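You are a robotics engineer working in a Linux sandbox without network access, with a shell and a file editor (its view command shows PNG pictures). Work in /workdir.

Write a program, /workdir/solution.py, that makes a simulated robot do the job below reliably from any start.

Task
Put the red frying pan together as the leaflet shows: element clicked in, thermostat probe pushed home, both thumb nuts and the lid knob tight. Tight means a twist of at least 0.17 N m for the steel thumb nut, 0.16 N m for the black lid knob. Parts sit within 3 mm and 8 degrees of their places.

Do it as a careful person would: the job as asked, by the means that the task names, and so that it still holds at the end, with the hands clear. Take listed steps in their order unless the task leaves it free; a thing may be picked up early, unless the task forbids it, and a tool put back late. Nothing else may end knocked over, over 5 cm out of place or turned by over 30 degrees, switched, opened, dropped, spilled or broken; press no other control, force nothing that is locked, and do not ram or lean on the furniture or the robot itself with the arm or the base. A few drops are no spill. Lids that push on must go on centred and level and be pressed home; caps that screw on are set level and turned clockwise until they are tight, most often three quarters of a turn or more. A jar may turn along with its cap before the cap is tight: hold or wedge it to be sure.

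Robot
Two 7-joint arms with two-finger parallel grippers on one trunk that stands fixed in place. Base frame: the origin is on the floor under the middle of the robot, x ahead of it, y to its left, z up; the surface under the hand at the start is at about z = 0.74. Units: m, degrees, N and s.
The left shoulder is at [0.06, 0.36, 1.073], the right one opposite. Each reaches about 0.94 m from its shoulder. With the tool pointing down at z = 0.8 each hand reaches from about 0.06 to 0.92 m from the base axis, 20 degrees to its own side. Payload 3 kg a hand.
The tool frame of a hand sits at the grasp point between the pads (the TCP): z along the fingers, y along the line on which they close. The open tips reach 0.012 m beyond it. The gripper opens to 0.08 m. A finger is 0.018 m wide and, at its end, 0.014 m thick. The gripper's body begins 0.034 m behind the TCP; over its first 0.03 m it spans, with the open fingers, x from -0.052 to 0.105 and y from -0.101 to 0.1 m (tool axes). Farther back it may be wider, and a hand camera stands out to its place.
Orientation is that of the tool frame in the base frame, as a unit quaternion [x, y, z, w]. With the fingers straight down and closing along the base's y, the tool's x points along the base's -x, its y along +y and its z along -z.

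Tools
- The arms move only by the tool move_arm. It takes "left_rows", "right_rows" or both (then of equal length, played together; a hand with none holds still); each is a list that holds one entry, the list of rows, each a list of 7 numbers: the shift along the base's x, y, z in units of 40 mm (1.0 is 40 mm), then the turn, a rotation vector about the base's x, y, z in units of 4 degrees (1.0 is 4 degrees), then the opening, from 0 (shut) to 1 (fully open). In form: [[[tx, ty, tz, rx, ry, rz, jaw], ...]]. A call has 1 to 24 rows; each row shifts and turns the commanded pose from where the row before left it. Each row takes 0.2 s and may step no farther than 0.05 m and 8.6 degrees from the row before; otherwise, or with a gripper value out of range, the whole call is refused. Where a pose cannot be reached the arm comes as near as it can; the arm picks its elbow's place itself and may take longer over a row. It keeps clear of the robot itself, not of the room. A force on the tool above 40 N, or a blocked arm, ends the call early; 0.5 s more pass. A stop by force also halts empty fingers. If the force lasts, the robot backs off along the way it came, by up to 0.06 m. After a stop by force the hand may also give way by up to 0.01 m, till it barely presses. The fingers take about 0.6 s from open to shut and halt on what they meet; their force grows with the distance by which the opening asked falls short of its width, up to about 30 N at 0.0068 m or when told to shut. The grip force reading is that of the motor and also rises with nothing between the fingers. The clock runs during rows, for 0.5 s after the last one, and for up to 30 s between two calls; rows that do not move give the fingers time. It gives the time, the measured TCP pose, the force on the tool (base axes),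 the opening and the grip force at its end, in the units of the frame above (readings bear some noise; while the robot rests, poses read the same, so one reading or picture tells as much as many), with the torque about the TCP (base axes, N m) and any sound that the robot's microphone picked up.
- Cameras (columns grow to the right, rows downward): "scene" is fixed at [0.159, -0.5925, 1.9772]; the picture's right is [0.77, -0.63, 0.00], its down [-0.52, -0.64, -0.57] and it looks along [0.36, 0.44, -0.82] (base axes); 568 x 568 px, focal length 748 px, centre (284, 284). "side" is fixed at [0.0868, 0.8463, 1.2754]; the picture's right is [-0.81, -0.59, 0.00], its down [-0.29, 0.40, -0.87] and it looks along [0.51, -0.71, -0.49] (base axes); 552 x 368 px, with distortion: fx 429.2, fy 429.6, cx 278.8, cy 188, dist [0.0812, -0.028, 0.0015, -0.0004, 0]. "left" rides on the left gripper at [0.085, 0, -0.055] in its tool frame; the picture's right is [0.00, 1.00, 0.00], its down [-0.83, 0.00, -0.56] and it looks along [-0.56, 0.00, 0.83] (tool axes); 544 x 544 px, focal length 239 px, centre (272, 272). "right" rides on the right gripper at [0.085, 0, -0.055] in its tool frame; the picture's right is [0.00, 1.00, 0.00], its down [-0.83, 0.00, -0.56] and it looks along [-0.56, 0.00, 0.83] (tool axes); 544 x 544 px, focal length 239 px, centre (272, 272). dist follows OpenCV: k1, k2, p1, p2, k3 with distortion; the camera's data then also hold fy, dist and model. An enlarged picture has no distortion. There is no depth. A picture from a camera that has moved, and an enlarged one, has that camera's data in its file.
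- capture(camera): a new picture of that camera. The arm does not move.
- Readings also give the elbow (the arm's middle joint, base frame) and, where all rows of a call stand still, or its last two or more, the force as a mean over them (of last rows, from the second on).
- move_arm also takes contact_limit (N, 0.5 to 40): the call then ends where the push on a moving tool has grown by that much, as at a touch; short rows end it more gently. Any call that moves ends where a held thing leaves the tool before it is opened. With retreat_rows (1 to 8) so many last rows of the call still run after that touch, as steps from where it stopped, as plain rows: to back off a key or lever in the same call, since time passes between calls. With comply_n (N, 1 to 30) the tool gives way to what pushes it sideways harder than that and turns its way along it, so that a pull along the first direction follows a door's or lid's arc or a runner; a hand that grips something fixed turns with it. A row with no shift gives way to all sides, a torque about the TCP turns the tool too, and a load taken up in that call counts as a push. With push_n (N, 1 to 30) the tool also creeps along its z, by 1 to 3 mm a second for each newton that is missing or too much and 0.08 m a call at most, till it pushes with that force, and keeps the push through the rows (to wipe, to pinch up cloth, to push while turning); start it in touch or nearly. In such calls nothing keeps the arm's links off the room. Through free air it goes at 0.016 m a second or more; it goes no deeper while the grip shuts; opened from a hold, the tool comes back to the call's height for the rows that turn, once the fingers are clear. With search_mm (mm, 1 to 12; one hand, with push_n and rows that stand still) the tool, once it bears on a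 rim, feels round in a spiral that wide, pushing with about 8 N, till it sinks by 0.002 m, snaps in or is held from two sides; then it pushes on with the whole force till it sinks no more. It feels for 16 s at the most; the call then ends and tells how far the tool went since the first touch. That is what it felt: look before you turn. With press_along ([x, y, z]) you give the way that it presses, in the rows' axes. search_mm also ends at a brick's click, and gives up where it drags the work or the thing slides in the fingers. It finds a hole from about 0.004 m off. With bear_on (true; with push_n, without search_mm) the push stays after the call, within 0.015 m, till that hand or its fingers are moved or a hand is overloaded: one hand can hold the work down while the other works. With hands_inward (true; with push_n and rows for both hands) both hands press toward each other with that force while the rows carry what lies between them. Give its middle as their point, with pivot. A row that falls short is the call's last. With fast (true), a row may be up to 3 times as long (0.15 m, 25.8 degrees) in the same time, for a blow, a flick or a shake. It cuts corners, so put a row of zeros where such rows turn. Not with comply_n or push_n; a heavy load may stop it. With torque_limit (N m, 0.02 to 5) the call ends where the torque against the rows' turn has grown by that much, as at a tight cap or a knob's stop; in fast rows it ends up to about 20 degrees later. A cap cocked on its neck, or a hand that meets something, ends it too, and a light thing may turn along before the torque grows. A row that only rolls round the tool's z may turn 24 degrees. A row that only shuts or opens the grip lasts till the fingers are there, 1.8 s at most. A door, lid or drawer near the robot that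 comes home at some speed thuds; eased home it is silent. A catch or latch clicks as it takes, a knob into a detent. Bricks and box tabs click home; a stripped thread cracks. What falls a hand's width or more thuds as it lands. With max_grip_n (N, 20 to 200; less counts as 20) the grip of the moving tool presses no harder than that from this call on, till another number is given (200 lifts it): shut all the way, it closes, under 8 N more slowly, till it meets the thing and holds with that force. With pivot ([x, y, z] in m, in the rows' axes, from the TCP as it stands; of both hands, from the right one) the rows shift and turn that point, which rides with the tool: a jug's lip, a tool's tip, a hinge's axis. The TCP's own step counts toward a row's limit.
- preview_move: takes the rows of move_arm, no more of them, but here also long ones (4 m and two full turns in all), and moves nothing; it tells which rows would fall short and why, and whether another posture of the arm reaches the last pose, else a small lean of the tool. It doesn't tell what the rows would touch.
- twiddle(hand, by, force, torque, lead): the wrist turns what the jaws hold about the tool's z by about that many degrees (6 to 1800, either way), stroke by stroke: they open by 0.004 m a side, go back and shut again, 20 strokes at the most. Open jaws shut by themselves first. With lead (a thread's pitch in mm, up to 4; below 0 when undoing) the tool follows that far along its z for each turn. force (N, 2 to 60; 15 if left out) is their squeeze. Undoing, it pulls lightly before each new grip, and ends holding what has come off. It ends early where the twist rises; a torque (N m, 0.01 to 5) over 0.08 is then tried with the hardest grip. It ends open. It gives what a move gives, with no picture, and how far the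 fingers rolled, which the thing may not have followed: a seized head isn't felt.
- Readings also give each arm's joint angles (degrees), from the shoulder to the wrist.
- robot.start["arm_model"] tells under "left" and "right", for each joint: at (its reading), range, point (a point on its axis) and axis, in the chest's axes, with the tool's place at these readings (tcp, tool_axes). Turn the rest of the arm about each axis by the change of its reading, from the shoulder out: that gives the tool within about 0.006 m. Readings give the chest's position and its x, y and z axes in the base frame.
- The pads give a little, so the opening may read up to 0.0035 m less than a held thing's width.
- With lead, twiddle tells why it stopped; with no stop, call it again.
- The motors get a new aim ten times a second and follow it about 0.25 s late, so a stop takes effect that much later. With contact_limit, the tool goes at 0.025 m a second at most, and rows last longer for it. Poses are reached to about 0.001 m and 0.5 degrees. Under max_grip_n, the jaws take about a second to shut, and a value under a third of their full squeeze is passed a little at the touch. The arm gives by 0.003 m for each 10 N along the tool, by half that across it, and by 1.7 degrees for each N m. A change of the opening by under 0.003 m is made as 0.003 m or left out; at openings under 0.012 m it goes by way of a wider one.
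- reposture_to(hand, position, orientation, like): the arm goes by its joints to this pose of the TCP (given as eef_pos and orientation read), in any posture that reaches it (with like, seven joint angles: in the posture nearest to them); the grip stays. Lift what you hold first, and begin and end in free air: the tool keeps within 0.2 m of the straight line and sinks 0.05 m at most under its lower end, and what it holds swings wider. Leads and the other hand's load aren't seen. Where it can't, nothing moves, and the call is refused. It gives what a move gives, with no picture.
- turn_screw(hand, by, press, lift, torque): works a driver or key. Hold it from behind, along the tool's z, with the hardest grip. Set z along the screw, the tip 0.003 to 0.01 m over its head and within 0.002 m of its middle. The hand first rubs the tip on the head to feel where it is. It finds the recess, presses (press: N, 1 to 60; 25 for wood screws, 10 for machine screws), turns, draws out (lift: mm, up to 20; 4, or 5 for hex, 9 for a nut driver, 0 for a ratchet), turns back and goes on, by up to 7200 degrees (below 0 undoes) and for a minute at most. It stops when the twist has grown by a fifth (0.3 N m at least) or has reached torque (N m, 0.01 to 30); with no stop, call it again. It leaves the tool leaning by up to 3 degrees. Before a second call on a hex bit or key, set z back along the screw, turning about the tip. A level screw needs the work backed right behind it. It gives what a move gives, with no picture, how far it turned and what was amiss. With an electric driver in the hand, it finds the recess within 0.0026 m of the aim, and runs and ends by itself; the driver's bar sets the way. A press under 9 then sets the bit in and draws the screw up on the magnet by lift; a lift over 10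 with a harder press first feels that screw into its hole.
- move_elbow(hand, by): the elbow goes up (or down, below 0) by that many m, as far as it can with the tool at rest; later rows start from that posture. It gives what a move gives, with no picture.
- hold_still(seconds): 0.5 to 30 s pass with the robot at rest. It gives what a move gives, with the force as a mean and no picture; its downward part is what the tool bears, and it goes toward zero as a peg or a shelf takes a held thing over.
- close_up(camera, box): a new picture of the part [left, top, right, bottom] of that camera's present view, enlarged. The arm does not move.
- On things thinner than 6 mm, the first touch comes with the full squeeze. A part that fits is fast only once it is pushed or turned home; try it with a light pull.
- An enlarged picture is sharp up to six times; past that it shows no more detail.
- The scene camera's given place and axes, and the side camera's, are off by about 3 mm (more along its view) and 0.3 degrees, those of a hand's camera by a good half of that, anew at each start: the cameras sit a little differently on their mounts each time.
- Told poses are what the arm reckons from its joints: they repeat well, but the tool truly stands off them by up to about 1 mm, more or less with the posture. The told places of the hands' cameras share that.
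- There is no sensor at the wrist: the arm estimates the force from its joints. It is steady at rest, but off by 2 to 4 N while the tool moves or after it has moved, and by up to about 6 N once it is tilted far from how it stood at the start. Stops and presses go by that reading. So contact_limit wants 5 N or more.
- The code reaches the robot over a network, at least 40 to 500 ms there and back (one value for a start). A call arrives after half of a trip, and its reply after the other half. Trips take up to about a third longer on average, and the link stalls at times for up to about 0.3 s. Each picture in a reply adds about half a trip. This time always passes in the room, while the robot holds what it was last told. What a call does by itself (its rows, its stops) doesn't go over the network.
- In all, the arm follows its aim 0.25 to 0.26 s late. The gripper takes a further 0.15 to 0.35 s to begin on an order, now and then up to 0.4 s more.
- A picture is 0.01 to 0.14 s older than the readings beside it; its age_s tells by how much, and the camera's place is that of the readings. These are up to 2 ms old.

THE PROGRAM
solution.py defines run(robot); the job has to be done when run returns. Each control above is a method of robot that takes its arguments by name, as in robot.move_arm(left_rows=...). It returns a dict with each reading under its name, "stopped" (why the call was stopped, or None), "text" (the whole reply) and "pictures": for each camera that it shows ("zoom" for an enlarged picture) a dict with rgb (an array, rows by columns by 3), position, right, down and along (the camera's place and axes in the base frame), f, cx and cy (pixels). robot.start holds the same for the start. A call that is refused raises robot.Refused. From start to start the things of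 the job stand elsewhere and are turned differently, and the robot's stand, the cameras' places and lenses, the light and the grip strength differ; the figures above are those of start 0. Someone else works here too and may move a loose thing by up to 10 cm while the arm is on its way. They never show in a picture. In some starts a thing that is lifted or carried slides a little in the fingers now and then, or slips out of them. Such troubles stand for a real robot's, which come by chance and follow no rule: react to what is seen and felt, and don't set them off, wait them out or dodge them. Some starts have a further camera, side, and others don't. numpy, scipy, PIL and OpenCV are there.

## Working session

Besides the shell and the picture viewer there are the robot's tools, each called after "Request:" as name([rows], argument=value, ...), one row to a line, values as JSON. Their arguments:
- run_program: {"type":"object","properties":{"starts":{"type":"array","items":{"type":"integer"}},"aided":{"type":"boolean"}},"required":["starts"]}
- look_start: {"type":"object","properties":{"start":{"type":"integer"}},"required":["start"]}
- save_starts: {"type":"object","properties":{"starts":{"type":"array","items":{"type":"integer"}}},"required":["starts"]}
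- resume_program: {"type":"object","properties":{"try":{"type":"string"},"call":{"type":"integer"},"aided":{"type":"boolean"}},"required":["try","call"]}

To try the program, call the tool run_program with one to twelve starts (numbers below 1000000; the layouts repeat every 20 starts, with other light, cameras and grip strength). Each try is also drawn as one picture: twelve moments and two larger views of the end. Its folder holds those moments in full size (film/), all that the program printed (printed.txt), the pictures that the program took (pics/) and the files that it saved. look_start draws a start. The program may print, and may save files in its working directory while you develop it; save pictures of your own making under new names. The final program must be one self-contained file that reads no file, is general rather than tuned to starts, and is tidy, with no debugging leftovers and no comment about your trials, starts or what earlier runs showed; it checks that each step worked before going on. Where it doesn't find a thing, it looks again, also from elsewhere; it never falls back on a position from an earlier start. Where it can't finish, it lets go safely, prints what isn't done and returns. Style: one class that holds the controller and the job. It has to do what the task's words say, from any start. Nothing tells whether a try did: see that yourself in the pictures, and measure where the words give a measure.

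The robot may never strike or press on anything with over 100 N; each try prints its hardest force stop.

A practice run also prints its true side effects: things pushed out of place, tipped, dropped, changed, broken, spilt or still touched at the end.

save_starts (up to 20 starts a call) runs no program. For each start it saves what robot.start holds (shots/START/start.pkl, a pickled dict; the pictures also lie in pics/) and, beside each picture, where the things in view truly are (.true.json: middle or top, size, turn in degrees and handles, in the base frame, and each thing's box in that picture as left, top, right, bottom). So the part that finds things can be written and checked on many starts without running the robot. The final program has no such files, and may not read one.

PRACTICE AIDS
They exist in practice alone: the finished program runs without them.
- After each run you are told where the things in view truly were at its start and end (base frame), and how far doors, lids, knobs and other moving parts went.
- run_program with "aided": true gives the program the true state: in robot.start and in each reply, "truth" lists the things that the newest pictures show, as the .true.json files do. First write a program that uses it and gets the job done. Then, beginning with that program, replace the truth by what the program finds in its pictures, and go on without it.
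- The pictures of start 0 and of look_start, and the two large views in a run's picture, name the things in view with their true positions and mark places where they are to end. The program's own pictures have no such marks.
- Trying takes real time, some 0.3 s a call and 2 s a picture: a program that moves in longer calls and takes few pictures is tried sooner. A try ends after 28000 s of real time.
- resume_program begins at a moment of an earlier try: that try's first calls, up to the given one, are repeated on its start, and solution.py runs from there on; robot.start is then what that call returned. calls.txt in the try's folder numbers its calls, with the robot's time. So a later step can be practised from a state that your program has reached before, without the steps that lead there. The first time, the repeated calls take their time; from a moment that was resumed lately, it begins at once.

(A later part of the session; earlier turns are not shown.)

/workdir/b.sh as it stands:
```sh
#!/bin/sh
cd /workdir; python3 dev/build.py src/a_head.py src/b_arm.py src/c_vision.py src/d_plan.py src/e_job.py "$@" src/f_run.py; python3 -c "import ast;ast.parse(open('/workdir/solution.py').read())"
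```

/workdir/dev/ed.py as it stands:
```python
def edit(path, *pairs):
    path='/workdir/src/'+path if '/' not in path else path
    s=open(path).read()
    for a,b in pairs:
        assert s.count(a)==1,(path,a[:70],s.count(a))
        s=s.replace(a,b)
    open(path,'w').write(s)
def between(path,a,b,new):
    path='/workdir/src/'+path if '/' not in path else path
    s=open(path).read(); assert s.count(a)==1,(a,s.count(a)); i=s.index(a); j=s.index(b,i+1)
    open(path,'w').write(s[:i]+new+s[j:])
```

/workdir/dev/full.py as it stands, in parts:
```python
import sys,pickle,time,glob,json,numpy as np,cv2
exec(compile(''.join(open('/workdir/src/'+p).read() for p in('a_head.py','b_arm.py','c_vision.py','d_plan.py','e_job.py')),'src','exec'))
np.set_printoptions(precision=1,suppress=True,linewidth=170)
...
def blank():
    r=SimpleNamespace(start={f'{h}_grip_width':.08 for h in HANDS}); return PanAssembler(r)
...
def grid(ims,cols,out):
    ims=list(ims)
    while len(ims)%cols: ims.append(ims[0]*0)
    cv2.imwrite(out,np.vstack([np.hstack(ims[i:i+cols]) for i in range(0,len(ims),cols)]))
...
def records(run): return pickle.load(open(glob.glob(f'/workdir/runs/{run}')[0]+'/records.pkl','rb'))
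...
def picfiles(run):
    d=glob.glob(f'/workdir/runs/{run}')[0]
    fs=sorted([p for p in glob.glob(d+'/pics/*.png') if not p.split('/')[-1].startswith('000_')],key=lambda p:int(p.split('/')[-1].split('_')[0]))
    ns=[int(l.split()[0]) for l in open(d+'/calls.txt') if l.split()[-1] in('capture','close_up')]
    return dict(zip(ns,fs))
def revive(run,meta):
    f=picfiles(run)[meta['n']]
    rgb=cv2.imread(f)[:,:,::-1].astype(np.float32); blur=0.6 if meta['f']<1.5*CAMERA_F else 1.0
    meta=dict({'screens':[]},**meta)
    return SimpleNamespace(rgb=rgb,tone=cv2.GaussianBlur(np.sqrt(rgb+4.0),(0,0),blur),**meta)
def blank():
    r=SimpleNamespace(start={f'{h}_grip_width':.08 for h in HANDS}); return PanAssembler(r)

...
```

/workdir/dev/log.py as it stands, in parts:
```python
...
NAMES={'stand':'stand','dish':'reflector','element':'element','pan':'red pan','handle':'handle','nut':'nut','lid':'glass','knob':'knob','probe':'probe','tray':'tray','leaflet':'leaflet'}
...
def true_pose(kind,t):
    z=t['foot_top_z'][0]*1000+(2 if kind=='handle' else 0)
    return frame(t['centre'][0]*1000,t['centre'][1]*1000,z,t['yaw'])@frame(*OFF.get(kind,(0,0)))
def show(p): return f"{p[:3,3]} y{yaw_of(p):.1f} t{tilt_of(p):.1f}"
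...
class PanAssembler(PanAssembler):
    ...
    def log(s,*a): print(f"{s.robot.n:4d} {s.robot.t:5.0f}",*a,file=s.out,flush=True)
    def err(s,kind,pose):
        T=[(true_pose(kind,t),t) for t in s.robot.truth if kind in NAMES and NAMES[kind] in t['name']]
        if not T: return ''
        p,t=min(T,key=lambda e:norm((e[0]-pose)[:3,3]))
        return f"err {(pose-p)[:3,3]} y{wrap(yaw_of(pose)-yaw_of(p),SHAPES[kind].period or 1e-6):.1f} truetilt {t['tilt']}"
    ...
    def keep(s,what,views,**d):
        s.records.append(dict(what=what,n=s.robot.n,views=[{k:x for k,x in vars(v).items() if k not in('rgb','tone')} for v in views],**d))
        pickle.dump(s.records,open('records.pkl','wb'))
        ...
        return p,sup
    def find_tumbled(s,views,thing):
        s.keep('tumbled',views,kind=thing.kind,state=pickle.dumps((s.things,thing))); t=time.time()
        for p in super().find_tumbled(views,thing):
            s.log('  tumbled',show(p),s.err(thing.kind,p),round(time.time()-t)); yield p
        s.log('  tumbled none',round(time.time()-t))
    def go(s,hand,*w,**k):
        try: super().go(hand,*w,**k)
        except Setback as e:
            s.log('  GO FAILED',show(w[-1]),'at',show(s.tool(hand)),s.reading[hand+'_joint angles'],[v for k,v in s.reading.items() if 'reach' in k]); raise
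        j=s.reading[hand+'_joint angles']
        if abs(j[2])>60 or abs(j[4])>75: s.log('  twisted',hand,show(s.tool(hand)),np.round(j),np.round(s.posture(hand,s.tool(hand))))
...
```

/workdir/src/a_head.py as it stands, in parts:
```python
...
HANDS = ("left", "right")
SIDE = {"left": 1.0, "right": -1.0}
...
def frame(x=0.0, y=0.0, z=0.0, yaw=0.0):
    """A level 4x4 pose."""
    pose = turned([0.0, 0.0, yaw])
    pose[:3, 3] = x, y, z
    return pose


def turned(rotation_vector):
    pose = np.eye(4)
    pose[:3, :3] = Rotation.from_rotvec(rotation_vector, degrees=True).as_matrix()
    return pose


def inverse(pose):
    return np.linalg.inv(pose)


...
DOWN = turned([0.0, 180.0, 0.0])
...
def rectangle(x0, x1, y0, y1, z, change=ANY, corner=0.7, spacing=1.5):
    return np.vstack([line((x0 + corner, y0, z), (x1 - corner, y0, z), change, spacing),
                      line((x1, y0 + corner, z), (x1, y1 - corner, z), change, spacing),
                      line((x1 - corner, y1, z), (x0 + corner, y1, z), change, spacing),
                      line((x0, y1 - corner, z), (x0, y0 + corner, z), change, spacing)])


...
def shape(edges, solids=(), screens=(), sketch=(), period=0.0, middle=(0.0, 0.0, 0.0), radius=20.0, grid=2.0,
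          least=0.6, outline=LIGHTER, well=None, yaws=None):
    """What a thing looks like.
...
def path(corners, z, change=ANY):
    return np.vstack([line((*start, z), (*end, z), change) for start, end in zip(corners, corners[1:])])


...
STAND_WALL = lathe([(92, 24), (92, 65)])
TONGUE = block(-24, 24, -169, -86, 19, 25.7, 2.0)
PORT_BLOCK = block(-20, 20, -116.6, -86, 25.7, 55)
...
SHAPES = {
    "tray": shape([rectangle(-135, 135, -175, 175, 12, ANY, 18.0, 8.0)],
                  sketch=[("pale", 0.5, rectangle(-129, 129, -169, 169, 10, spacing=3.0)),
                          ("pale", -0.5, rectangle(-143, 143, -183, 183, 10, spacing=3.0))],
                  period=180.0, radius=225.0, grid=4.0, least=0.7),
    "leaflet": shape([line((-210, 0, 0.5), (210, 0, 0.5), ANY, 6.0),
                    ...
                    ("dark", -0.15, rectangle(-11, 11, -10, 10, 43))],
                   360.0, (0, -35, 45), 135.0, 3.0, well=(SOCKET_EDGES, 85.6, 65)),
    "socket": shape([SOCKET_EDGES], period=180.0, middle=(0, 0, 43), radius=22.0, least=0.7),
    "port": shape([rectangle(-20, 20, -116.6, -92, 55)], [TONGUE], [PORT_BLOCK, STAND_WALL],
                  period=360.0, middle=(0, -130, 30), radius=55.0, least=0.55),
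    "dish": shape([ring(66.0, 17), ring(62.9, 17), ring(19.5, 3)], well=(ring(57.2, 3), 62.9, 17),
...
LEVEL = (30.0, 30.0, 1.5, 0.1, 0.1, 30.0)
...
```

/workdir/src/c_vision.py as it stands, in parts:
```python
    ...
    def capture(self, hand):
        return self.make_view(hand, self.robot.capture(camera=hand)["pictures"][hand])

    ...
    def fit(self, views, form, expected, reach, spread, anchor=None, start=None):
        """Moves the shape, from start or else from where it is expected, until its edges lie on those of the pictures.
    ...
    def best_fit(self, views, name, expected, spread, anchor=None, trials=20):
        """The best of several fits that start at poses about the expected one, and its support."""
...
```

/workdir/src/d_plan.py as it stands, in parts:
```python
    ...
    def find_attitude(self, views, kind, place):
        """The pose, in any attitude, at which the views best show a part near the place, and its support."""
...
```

```bash
cd /workdir/dev; cat t_m2.py; cat t_reg.py; cat t_cmp.py; cat tu_port.py | head -40; python3 t_m2.py 043_start75@658 043_start75@670
```

```text
from full import *
s=blank(); ims=[]
for a in sys.argv[1:]:
    run,n=a.split('@'); run=run if '_' in run else '037_start'+run
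    r=[r for r in records(run) if r['n']==int(n) and r['what']=='measure'][-1]
    views=[revive(run,m) for m in r['views']]
    for v in views: s.mount[v.hand]=inverse(v.tool)@v.camera
    form=SHAPES[r['name']]; spread=r['a'][0] if r['a'] else LEVEL
    pose=best_of(s,views,form,r['pose'],spread,r['a'][1] if len(r['a'])>1 else None,10)
    for v in views:
        print(a,r['name'],round(s.fit([v],form,pose,1.5,spread)[1],2))
        im=cv2.resize(draw(s,v,form,pose,1.0),(330,330),interpolation=cv2.INTER_AREA); cv2.putText(im,a,(4,16),0,.5,(255,255,0),1); ims.append(im)
grid(ims,4,'/workdir/pics/t.png')
"regression of measure on recorded cases: t_reg.py glob out"
from full import *
import collections
s=blank(); out=[]
for run in [d.split('/')[-1] for d in sorted(glob.glob('/workdir/runs/'+sys.argv[1]))]:
    for r in records(run):
        if r['what']!='measure' or len(r['views'])<2: continue
        views=[revive(run,m) for m in r['views']]
        for v in views: s.mount[v.hand]=inverse(v.tool)@v.camera
        t=time.time(); name=r['name']; spread=r['a'][0] if r['a'] else LEVEL
        if hasattr(s,'best_fit'): p,sup=s.best_fit(views,name,r['pose'],spread)
        else:
            try: p=s.measure(views,name,r['pose'],spread,trials=20); sup=s.fit(views,SHAPES[name],r['pose'],1.5,spread,None,p)[1]
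            except Setback: p,sup=r['pose'],0
        e=None
        if name in NAMES:
            T=[(true_pose(name,x),x) for x in views[-1].truth if NAMES[name] in x['name']]
            if T:
                q,x=min(T,key=lambda e:norm((e[0]-p)[:3,3])); e=(p-q)[:3,3] if x['tilt']<1 else None
        out.append((run,r['n'],name,sup,e,time.time()-t,p))
pickle.dump(out,open(sys.argv[2],'wb'))
for name in SHAPES:
    o=[x for x in out if x[2]==name]
    if not o: continue
    S=np.array([x[3] for x in o]); E=np.array([x[4] for x in o if x[4] is not None and x[3]>.5 and norm(x[4])<8]).reshape(-1,3)
    print(f"{name:8s} n{len(o):3d} sup med {np.median(S):.2f} low {np.round(np.sort(S)[:5],2).tolist()} t {np.mean([x[5] for x in o]):.2f}",f"xy {np.sqrt((E[:,:2]**2).sum(1).mean()):.2f} z {E[:,2].mean():.2f}+-{E[:,2].std():.2f}" if len(E) else '')
from full import *
D=[pickle.load(open(f,'rb')) for f in sys.argv[1:]]
R={}
for name,kind in (('socket','stand'),('lug','pan'),('stud','pan'),('nut','nut'),('knob','knob'),('element','element'),('handle','handle')):
    for d in D:
        E=[]
        for run,n,nm,sup,e,t,p in d:
            if nm!=name or sup<.6: continue
            if run not in R: R[run]=records(run)
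            r=[r for r in R[run] if r['n']==n and r['what']=='measure' and r['name']==name][0]
            T=[true_pose(kind,x) for x in r['views'][-1]['truth'] if NAMES[kind] in x['name']]
            if not T: continue
            if name=='stud': T=[T[0]@frame(k*112,0,56) for k in(1,-1)]
            if name=='lug': T=[T[0]@frame(yaw=k) for k in(0,180)]
            m=SHAPES[name].middle; e=min((apply(p,m)-apply(q,m) for q in T),key=norm); E.append(e)
        E=np.array(E); print(f"{name:8s} n{len(E)} xy rms {np.sqrt((E[:,:2]**2).sum(1).mean()):.2f} mean {E.mean(0).round(2).tolist()} z sd {E[:,2].std():.2f}")
from tune import *
recs=cases(['03[0-2]*'],'port')
def build(w=24,L=169,z0=19,z1=26,f=2,pw=20,pf=116,pb=92,pz=55):
    return shape([path([(-pw,-pb-2),(-pw,-pf),(pw,-pf),(pw,-pb-2)],pz),line((-pw+2,-pf,z1),(pw-2,-pf,z1))],[block(-w,w,-L,-86,z0,z1,f)],[block(-pw,pw,-pf,-86,z1,pz),lathe([(92,20),(92,65)])],period=360.0,middle=(0,-130,30),radius=55.)
starts=[truth_of(r,'stand',r['pose'])[0] for r in recs]; sp=[((3,3,.3,.1,.1,3),None)]*len(recs)
p=tune(build,dict(w=24,L=169,z0=19,z1=26,f=2,pw=20,pf=116,pb=92,pz=55),dict(pf=.4,pz=.5,w=.3,L=.4,z0=1,z1=.5,f=.5,pw=.3),recs,starts,sp)
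picture(build(**p),recs,starts,sp,size=550)
best 0.54 [464.8 212.9 741.4] yaw -125.9 tilt 0.0
043_start75@658 port 0.82
043_start75@658 port 0.71
best 0.53 [464.9 212.8 741.8] yaw -125.8 tilt 0.0
043_start75@670 port 0.84
043_start75@670 port 0.72
```

View /workdir/pics/t.png

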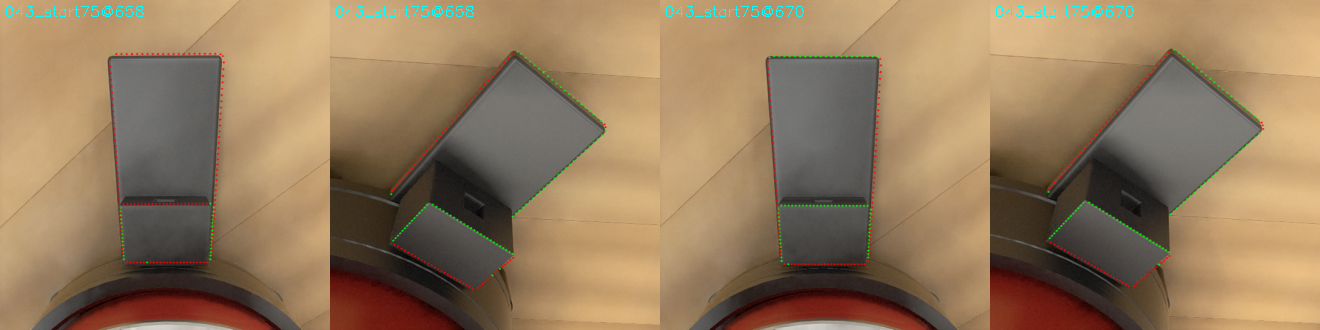

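```bash
cd /workdir/dev; cat > t_port.py <<'P'
from full import *
s=blank()
forms={'old':SHAPES['port'],
 'noback':shape([path([(20,-94),(20,-116.6),(-20,-116.6),(-20,-94)],55)], [TONGUE], [PORT_BLOCK, STAND_WALL],period=360.0, middle=(0, -130, 30), radius=55.0, least=0.55)}
R={k:[] for k in forms}; ST=[]
for run in [d.split('/')[-1] for d in sorted(glob.glob('/workdir/runs/043*'))]:
    for r in records(run):
        if r['what']!='measure' or r['name'] not in('port','stand'): continue
        views=[revive(run,m) for m in r['views']]
        for v in views: s.mount[v.hand]=inverse(v.tool)@v.camera
        if r['name']=='stand': ST.append((round(r['sup'],2),[round(s.fit([v],SHAPES['stand'],r['result'],2,LEVEL)[1],2) for v in views])); continue
        for k,f in forms.items():
            SHAPES['port']=f; p,sup=s.best_fit(views,'port',r['pose'],LEVEL,trials=5)
            R[k].append((round(sup,2),[round(s.fit([v],f,p,2,LEVEL)[1],2) for v in views],round(p[2,3]-740,1)))
for k in R: print(k,[(float(a),[float(x) for x in b],float(c)) for a,b,c in sorted(R[k])])
print([(float(a),[float(x) for x in b]) for a,b in sorted(ST)])
P
python3 t_port.py
```

```text
old [(0.28, [0.3, 0.38], 0.5), (0.39, [0.42, 0.5], 0.5), (0.49, [0.81, 0.64], 1.5), (0.53, [0.84, 0.72], 1.8), (0.54, [0.84, 0.71], 1.4), (0.63, [0.84, 0.68], 1.2), (0.64, [0.89, 0.65], 2.7), (0.65, [0.87, 0.57], 2.9), (0.67, [0.82, 0.68], 2.5), (0.68, [0.75, 0.7], -0.7), (0.74, [0.82, 0.71], 1.6), (0.74, [0.85, 0.74], 0.5), (0.74, [0.88, 0.75], 2.8), (0.75, [0.83, 0.75], 1.8), (0.75, [0.86, 0.75], 1.4), (0.77, [0.83, 0.77], 2.2), (0.79, [0.8, 0.8], 0.4), (0.79, [0.84, 0.79], 0.5), (0.79, [0.92, 0.79], 0.5), (0.81, [0.81, 0.82], 1.7), (0.82, [0.81, 0.84], 1.5), (0.84, [0.79, 0.83], 1.1), (0.85, [0.85, 0.95], 0.5)]
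noback [(0.3, [0.28, 0.32], -0.1), (0.67, [0.88, 0.59], 2.6), (0.67, [0.89, 0.69], 2.7), (0.71, [0.9, 0.77], 2.5), (0.76, [0.88, 0.77], 2.7), (0.77, [0.99, 0.82], 1.1), (0.8, [0.91, 0.74], 1.4), (0.85, [0.87, 1.0], -0.1), (0.85, [0.92, 0.83], 1.6), (0.85, [0.94, 0.83], 1.4), (0.85, [0.95, 0.84], 1.8), (0.85, [0.99, 0.89], -0.8), (0.88, [0.97, 0.87], 0.5), (0.9, [0.91, 0.93], 0.5), (0.91, [0.91, 0.98], 0.7), (0.92, [0.92, 0.95], 1.7), (0.92, [0.99, 0.92], 0.5), (0.93, [0.95, 0.96], 1.5), (0.94, [0.95, 0.94], 1.3), (0.96, [0.96, 0.98], 0.8), (0.97, [0.97, 0.97], 1.1), (0.97, [0.99, 0.98], 0.7), (0.98, [0.97, 0.99], -0.0)]
[(0.62, [0.87, 0.63]), (0.65, [0.89, 0.65]), (0.66, [0.89, 0.68]), (0.68, [0.89, 0.67]), (0.68, [0.94, 0.73]), (0.68, [0.96, 0.71]), (0.69, [0.97, 0.73]), (0.72, [0.9, 0.87]), (0.74, [0.98, 0.74]), (0.77, [0.96, 0.78]), (0.77, [0.96, 0.78]), (0.78, [0.89, 0.79]), (0.78, [0.96, 0.78]), (0.84, [0.9, 0.84]), (0.89, [0.9, 0.89])]
```

```bash
cd /workdir/dev; python3 - <<'P'
from ed import *
edit('a_head.py',('''shape([rectangle(-20, 20, -116.6, -92, 55)], [TONGUE], [PORT_BLOCK, STAND_WALL],
                  period''','''shape([path([(20, -94), (20, -116.6), (-20, -116.6), (-20, -94)], 55)], [TONGUE], [PORT_BLOCK, STAND_WALL],
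                  period'''))
P
grep -h " M stand\| M port" ../runs/043*/log.txt -H | awk '{for(i=1;i<=NF;i++) if($i=="sup") print $(i+1),$1,$2,$5}' | sort | head -12; A=$(grep -H " M stand" ../runs/043*/log.txt | sed -E 's/.*runs\/([^/]*)\/log.txt: *([0-9]+).* sup ([0-9.]+).*/\3 \1@\2/' | sort | head -4 | cut -d' ' -f2); python3 t_m2.py $A
```

```text
0.49 ../runs/043_start54/log.txt: 658 port
0.53 ../runs/043_start75/log.txt: 670 port
0.54 ../runs/043_start75/log.txt: 658 port
0.62 ../runs/043_start73/log.txt: 66 stand
0.63 ../runs/043_start54/log.txt: 729 port
0.64 ../runs/043_start75/log.txt: 625 port
0.65 ../runs/043_start73/log.txt: 38 stand
0.65 ../runs/043_start75/log.txt: 593 port
0.66 ../runs/043_start66/log.txt: 23 stand
0.67 ../runs/043_start75/log.txt: 562 port
0.68 ../runs/043_start54/log.txt: 49 stand
0.68 ../runs/043_start65/log.txt: 23 stand
best 0.62 [427.8 150.2 741.3] yaw 81.9 tilt 0.0
043_start73@66 stand 0.87
043_start73@66 stand 0.63
best 0.65 [426.3 149.5 741. ] yaw 82.0 tilt 0.0
043_start73@38 stand 0.89
043_start73@38 stand 0.65
best 0.66 [471.1 233.1 741. ] yaw 85.0 tilt 0.0
043_start66@23 stand 0.89
043_start66@23 stand 0.68
best 0.68 [459.9 193.2 741.6] yaw -87.7 tilt 0.0
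043_start54@49 stand 0.96
043_start54@49 stand 0.71
```

View /workdir/pics/t.png

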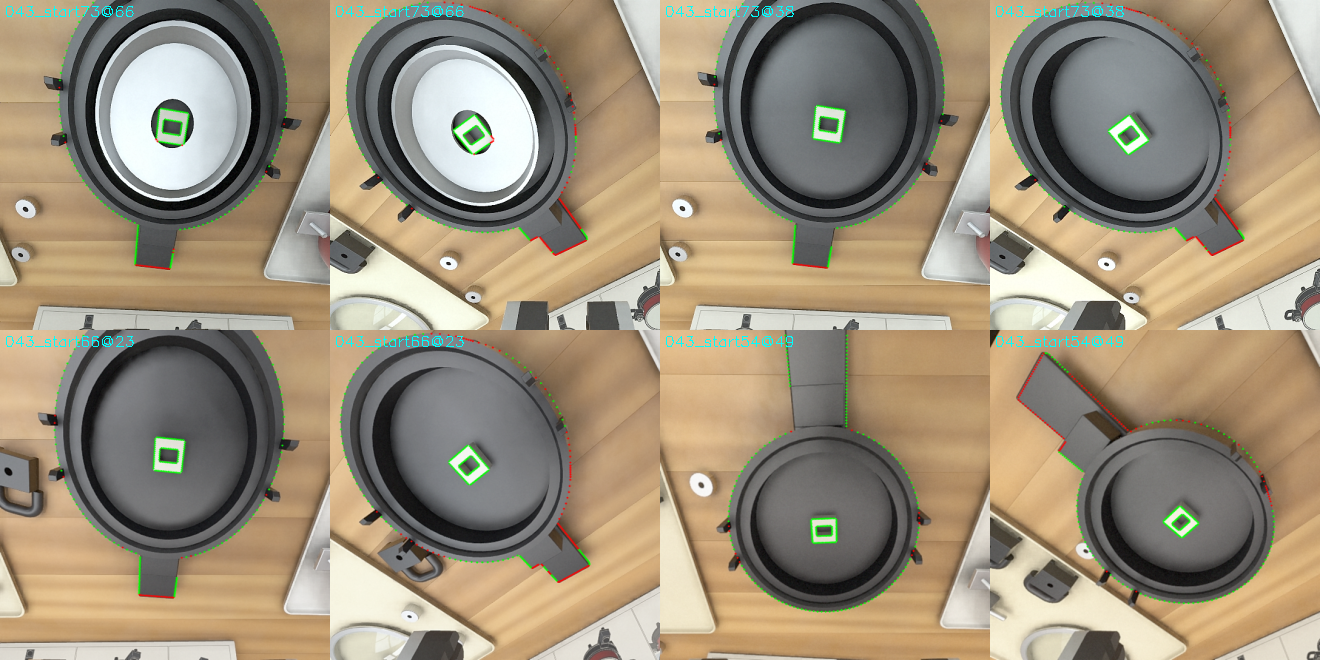

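```bash
cd /workdir/dev; python3 - <<'P'
from ed import *
edit('a_head.py',("360.0, (0, -35, 45), 135.0, 3.0, well=","360.0, (0, -35, 45), 135.0, 3.0, 0.52, well="))
between('/workdir/dev/log.py',"    def find_tumbled(","    def go(s,hand",'''    def find_attitude(s,views,kind,place):
        t=time.time(); p,sup=super().find_attitude(views,kind,place)
        s.keep('attitude',views,kind=kind,place=place,result=p,sup=sup)
        s.log('  attitude',kind,p is not None and (show(p),s.err(kind,p)),round(sup,2),round(time.time()-t)); return p,sup
    def turn_up(s,thing):
        s.log('TURN_UP',thing.kind,show(thing.pose)); r=super().turn_up(thing); s.log(' turned up',r,show(thing.pose),s.err(thing.kind,thing.pose)); return r
''')
edit('/workdir/dev/log.py',("        T=[(true_pose(kind,t),t) for t in s.robot.truth if kind in NAMES","        kind=kind.replace('tumbled ','')\n        T=[(true_pose(kind,t),t) for t in s.robot.truth if kind in NAMES"))
P
cat > e3.py <<'P'

class PanAssembler(PanAssembler):
    def work(s):
        for h in HANDS:
            k=SIDE[h]
            s.go(h,frame(380,450*k,1200,60*k)@turned([0,-30,0])@DOWN)
            s.capture(h)
        s.log('END')
P
cd ..; ./b.sh dev/log.py dev/e3.py; echo ok
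```

```text
ok
```

Request:
run_program(starts=[0,3,6,9,12,15], aided=true)

```text
start 0: the program ran to its end; ended at 8 s after 4 calls; force stops 0; side effects: none; picture: runs/044_start0/film.png
truly, at the start (base frame, m): frying pan stand middle [0.706, 0.113, 0.783], turned 162.0 degrees; reflector dish middle [0.575, 0.508, 0.752], turned -91.0 degrees; red pan middle [0.748, 0.449, 0.772], turned -91.0 degrees; side handle middle [0.621, -0.124, 0.755], turned -90.0 degrees; side handle middle [0.543, -0.124, 0.755], turned -90.0 degrees; round glass lid middle [0.74, -0.248, 0.77], turned -90.0 degrees; grey thermostat probe middle [0.566, -0.219, 0.761], turned 32.0 degrees; heating element middle [0.581, 0.375, 0.755], turned -91.0 degrees; steel thumb nut middle [0.785, -0.112, 0.751], turned -90.0 degrees; steel thumb nut middle [0.705, -0.112, 0.751], turned -90.0 degrees; black lid knob middle [0.521, -0.357, 0.755], turned -134.0 degrees; cream enamel tray middle [0.665, -0.21, 0.746], turned -90.0 degrees; white enamel tray middle [0.672, 0.45, 0.746], turned -91.0 degrees
truly, at the end (base frame, m): frying pan stand middle [0.706, 0.113, 0.783], turned 162.0 degrees; reflector dish middle [0.575, 0.508, 0.752], turned -91.0 degrees; red pan middle [0.748, 0.449, 0.772], turned -91.0 degrees; side handle middle [0.621, -0.124, 0.755], turned -90.0 degrees; side handle middle [0.543, -0.124, 0.755], turned -90.0 degrees; round glass lid middle [0.74, -0.248, 0.77], turned -90.0 degrees; grey thermostat probe middle [0.566, -0.219, 0.761], turned 32.0 degrees; heating element middle [0.581, 0.375, 0.755], turned -91.0 degrees; steel thumb nut middle [0.785, -0.112, 0.751], turned -90.0 degrees; steel thumb nut middle [0.705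, -0.112, 0.751], turned -90.0 degrees; black lid knob middle [0.521, -0.357, 0.755], turned -134.0 degrees

start 3: the program ran to its end; ended at 7 s after 4 calls; force stops 0; side effects: none; picture: runs/044_start3/film.png
truly, at the start (base frame, m): frying pan stand middle [0.593, 0.068, 0.783], turned -99.0 degrees; reflector dish middle [0.458, 0.448, 0.752], turned -82.0 degrees; red pan middle [0.638, 0.418, 0.772], turned -82.0 degrees; side handle middle [0.515, -0.182, 0.755], turned -92.0 degrees; side handle middle [0.437, -0.179, 0.755], turned -92.0 degrees; round glass lid middle [0.63, -0.31, 0.77], turned -92.0 degrees; grey thermostat probe middle [0.471, -0.285, 0.761], turned -141.0 degrees; heating element middle [0.485, 0.318, 0.755], turned -82.0 degrees; steel thumb nut middle [0.762, -0.217, 0.747], turned -50.0 degrees; steel thumb nut middle [0.657, -0.093, 0.747], turned -10.0 degrees; black lid knob middle [0.453, -0.384, 0.759], turned 23.0 degrees; cream enamel tray middle [0.556, -0.269, 0.746], turned -92.0 degrees; frying pan leaflet middle [0.879, 0.087, 0.873], turned -92.0 degrees; white enamel tray middle [0.563, 0.407, 0.746], turned -82.0 degrees
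truly, at the end (base frame, m): frying pan stand middle [0.593, 0.068, 0.783], turned -99.0 degrees; reflector dish middle [0.458, 0.448, 0.752], turned -82.0 degrees; red pan middle [0.638, 0.418, 0.772], turned -82.0 degrees; side handle middle [0.515, -0.182, 0.755], turned -92.0 degrees; side handle middle [0.437, -0.179, 0.755], turned -92.0 degrees; round glass lid middle [0.63, -0.31, 0.77], turned -92.0 degrees; grey thermostat probe middle [0.471, -0.285, 0.761], turned -141.0 degrees; heating element middle [0.485, 0.318, 0.755], turned -82.0 degrees; steel thumb nut middle [0.762, -0.217, 0.747], turned -50.0 degrees; steel thumb nut middle [0.657, -0.093, 0.747], turned -10.0 degrees; black lid knob middle [0.453, -0.384, 0.759], turned 23.0 degrees

start 6: the program ran to its end; ended at 8 s after 4 calls; force stops 0; side effects: none; picture: runs/044_start6/film.png
truly, at the start (base frame, m): frying pan stand middle [0.509, 0.23, 0.783], turned 85.0 degrees; reflector dish middle [0.412, 0.602, 0.752], turned -91.0 degrees; red pan middle [0.584, 0.542, 0.772], turned -91.0 degrees; side handle middle [0.505, 0.068, 0.751], turned -16.0 degrees; side handle middle [0.39, -0.029, 0.755], turned -90.0 degrees; round glass lid middle [0.588, -0.151, 0.77], turned -90.0 degrees; grey thermostat probe middle [0.423, -0.129, 0.761], turned -90.0 degrees; heating element middle [0.417, 0.468, 0.755], turned -91.0 degrees; steel thumb nut middle [0.632, -0.015, 0.751], turned -90.0 degrees; steel thumb nut middle [0.552, -0.015, 0.751], turned -90.0 degrees; black lid knob middle [0.403, -0.209, 0.759], turned -90.0 degrees; white enamel tray middle [0.508, 0.543, 0.746], turned -91.0 degrees; cream enamel tray middle [0.513, -0.113, 0.746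], turned -90.0 degrees; frying pan leaflet middle [0.842, 0.137, 0.873], turned -89.0 degrees
truly, at the end (base frame, m): frying pan stand middle [0.509, 0.23, 0.783], turned 85.0 degrees; reflector dish middle [0.412, 0.602, 0.752], turned -91.0 degrees; red pan middle [0.584, 0.542, 0.772], turned -91.0 degrees; side handle middle [0.39, -0.029, 0.755], turned -90.0 degrees; round glass lid middle [0.588, -0.151, 0.77], turned -90.0 degrees; grey thermostat probe middle [0.423, -0.129, 0.761], turned -90.0 degrees; heating element middle [0.417, 0.468, 0.755], turned -91.0 degrees; steel thumb nut middle [0.632, -0.015, 0.751], turned -90.0 degrees; steel thumb nut middle [0.552, -0.015, 0.751], turned -90.0 degrees; black lid knob middle [0.403, -0.209, 0.759], turned -90.0 degrees

start 9: the program ran to its end; ended at 9 s after 4 calls; force stops 0; side effects: none; picture: runs/044_start9/film.png
truly, at the start (base frame, m): frying pan stand middle [0.524, 0.077, 0.783], turned -91.0 degrees; reflector dish middle [0.419, 0.42, 0.752], turned -95.0 degrees; red pan middle [0.588, 0.351, 0.772], turned -95.0 degrees; side handle middle [0.477, -0.18, 0.755], turned -91.0 degrees; side handle middle [0.399, -0.178, 0.755], turned -91.0 degrees; round glass lid middle [0.594, -0.306, 0.77], turned -91.0 degrees; grey thermostat probe middle [0.392, -0.289, 0.761], turned 105.0 degrees; heating element middle [0.416, 0.287, 0.755], turned -95.0 degrees; steel thumb nut middle [0.741, -0.203, 0.747], turned 167.0 degrees; steel thumb nut middle [0.575, -0.086, 0.747], turned 45.0 degrees; black lid knob middle [0.366, -0.372, 0.759], turned 96.0 degrees; frying pan leaflet middle [0.845, 0.157, 0.873], turned -80.0 degrees; white enamel tray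 middle [0.512, 0.357, 0.746], turned -95.0 degrees; cream enamel tray middle [0.52, -0.266, 0.746], turned -91.0 degrees
truly, at the end (base frame, m): frying pan stand middle [0.524, 0.077, 0.783], turned -91.0 degrees; reflector dish middle [0.419, 0.42, 0.752], turned -95.0 degrees; red pan middle [0.588, 0.351, 0.772], turned -95.0 degrees; side handle middle [0.477, -0.18, 0.755], turned -91.0 degrees; side handle middle [0.399, -0.178, 0.755], turned -91.0 degrees; round glass lid middle [0.594, -0.306, 0.77], turned -91.0 degrees; grey thermostat probe middle [0.392, -0.289, 0.761], turned 105.0 degrees; heating element middle [0.416, 0.287, 0.755], turned -95.0 degrees; steel thumb nut middle [0.741, -0.203, 0.747], turned 167.0 degrees; steel thumb nut middle [0.575, -0.086, 0.747], turned 45.0 degrees; black lid knob middle [0.366, -0.372, 0.759], turned 96.0 degrees

start 12: the program ran to its end; ended at 7 s after 4 calls; force stops 0; side effects: none; picture: runs/044_start12/film.png
truly, at the start (base frame, m): frying pan stand middle [0.492, -0.01, 0.783], turned -84.0 degrees; reflector dish middle [0.383, 0.412, 0.752], turned -91.0 degrees; red pan middle [0.556, 0.352, 0.772], turned -91.0 degrees; side handle middle [0.421, -0.224, 0.755], turned -90.0 degrees; side handle middle [0.333, -0.219, 0.755], turned 85.0 degrees; round glass lid middle [0.54, -0.348, 0.77], turned -90.0 degrees; grey thermostat probe middle [0.353, -0.324, 0.761], turned -68.0 degrees; heating element middle [0.388, 0.279, 0.755], turned -91.0 degrees; steel thumb nut middle [0.585, -0.212, 0.751], turned -90.0 degrees; steel thumb nut middle [0.528, -0.219, 0.751], turned 86.0 degrees; black lid knob middle [0.326, -0.398, 0.759], turned -11.0 degrees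; cream enamel tray middle [0.465, -0.31, 0.746], turned -90.0 degrees; white enamel tray middle [0.48, 0.354, 0.746], turned -91.0 degrees
truly, at the end (base frame, m): frying pan stand middle [0.492, -0.01, 0.783], turned -84.0 degrees; reflector dish middle [0.383, 0.412, 0.752], turned -91.0 degrees; red pan middle [0.556, 0.352, 0.772], turned -91.0 degrees; side handle middle [0.421, -0.224, 0.755], turned -90.0 degrees; side handle middle [0.333, -0.219, 0.755], turned 85.0 degrees; round glass lid middle [0.54, -0.348, 0.77], turned -90.0 degrees; grey thermostat probe middle [0.353, -0.324, 0.761], turned -68.0 degrees; heating element middle [0.388, 0.279, 0.755], turned -91.0 degrees; steel thumb nut middle [0.585, -0.212, 0.751], turned -90.0 degrees; steel thumb nut middle [0.528, -0.219, 0.751], turned 86.0 degrees; black lid knob middle [0.326, -0.398, 0.759], turned -11.0 degrees

start 15: the program ran to its end; ended at 8 s after 4 calls; force stops 0; side effects: none; picture: runs/044_start15/film.png
truly, at the start (base frame, m): frying pan stand middle [0.435, 0.235, 0.783], turned -126.0 degrees; reflector dish middle [0.356, 0.604, 0.752], turned -92.0 degrees; red pan middle [0.529, 0.542, 0.772], turned -92.0 degrees; side handle middle [0.421, -0.024, 0.755], turned -90.0 degrees; side handle middle [0.343, -0.024, 0.755], turned -90.0 degrees; round glass lid middle [0.54, -0.148, 0.77], turned -90.0 degrees; grey thermostat probe middle [0.403, -0.119, 0.761], turned -163.0 degrees; heating element middle [0.36, 0.47, 0.755], turned -92.0 degrees; steel thumb nut middle [0.611, -0.004, 0.751], turned -159.0 degrees; steel thumb nut middle [0.505, 0.001, 0.751], turned -44.0 degrees; black lid knob middle [0.31, -0.206, 0.759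], turned -65.0 degrees; frying pan leaflet middle [0.802, 0.231, 0.873], turned -90.0 degrees; cream enamel tray middle [0.465, -0.11, 0.746], turned -90.0 degrees; white enamel tray middle [0.453, 0.545, 0.746], turned -92.0 degrees
truly, at the end (base frame, m): frying pan stand middle [0.435, 0.235, 0.783], turned -126.0 degrees; reflector dish middle [0.356, 0.604, 0.752], turned -92.0 degrees; red pan middle [0.529, 0.542, 0.772], turned -92.0 degrees; side handle middle [0.421, -0.024, 0.755], turned -90.0 degrees; side handle middle [0.343, -0.024, 0.755], turned -90.0 degrees; round glass lid middle [0.54, -0.148, 0.77], turned -90.0 degrees; grey thermostat probe middle [0.403, -0.119, 0.761], turned -163.0 degrees; heating element middle [0.36, 0.47, 0.755], turned -92.0 degrees; steel thumb nut middle [0.611, -0.004, 0.751], turned -159.0 degrees; steel thumb nut middle [0.505, 0.001, 0.751], turned -44.0 degrees; black lid knob middle [0.31, -0.206, 0.759], turned -65.0 degrees
```

```bash
cd /workdir/dev; python3 - <<'P'
from full import *
ims=[]
for d in sorted(glob.glob('/workdir/runs/044_*')):
    for f in sorted(picfiles(d.split('/')[-1]).values()): ims.append(cv2.resize(cv2.imread(f),(300,300),interpolation=cv2.INTER_AREA))
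grid(ims,4,'/workdir/pics/t.png')
P
```

```text
(no output)
```

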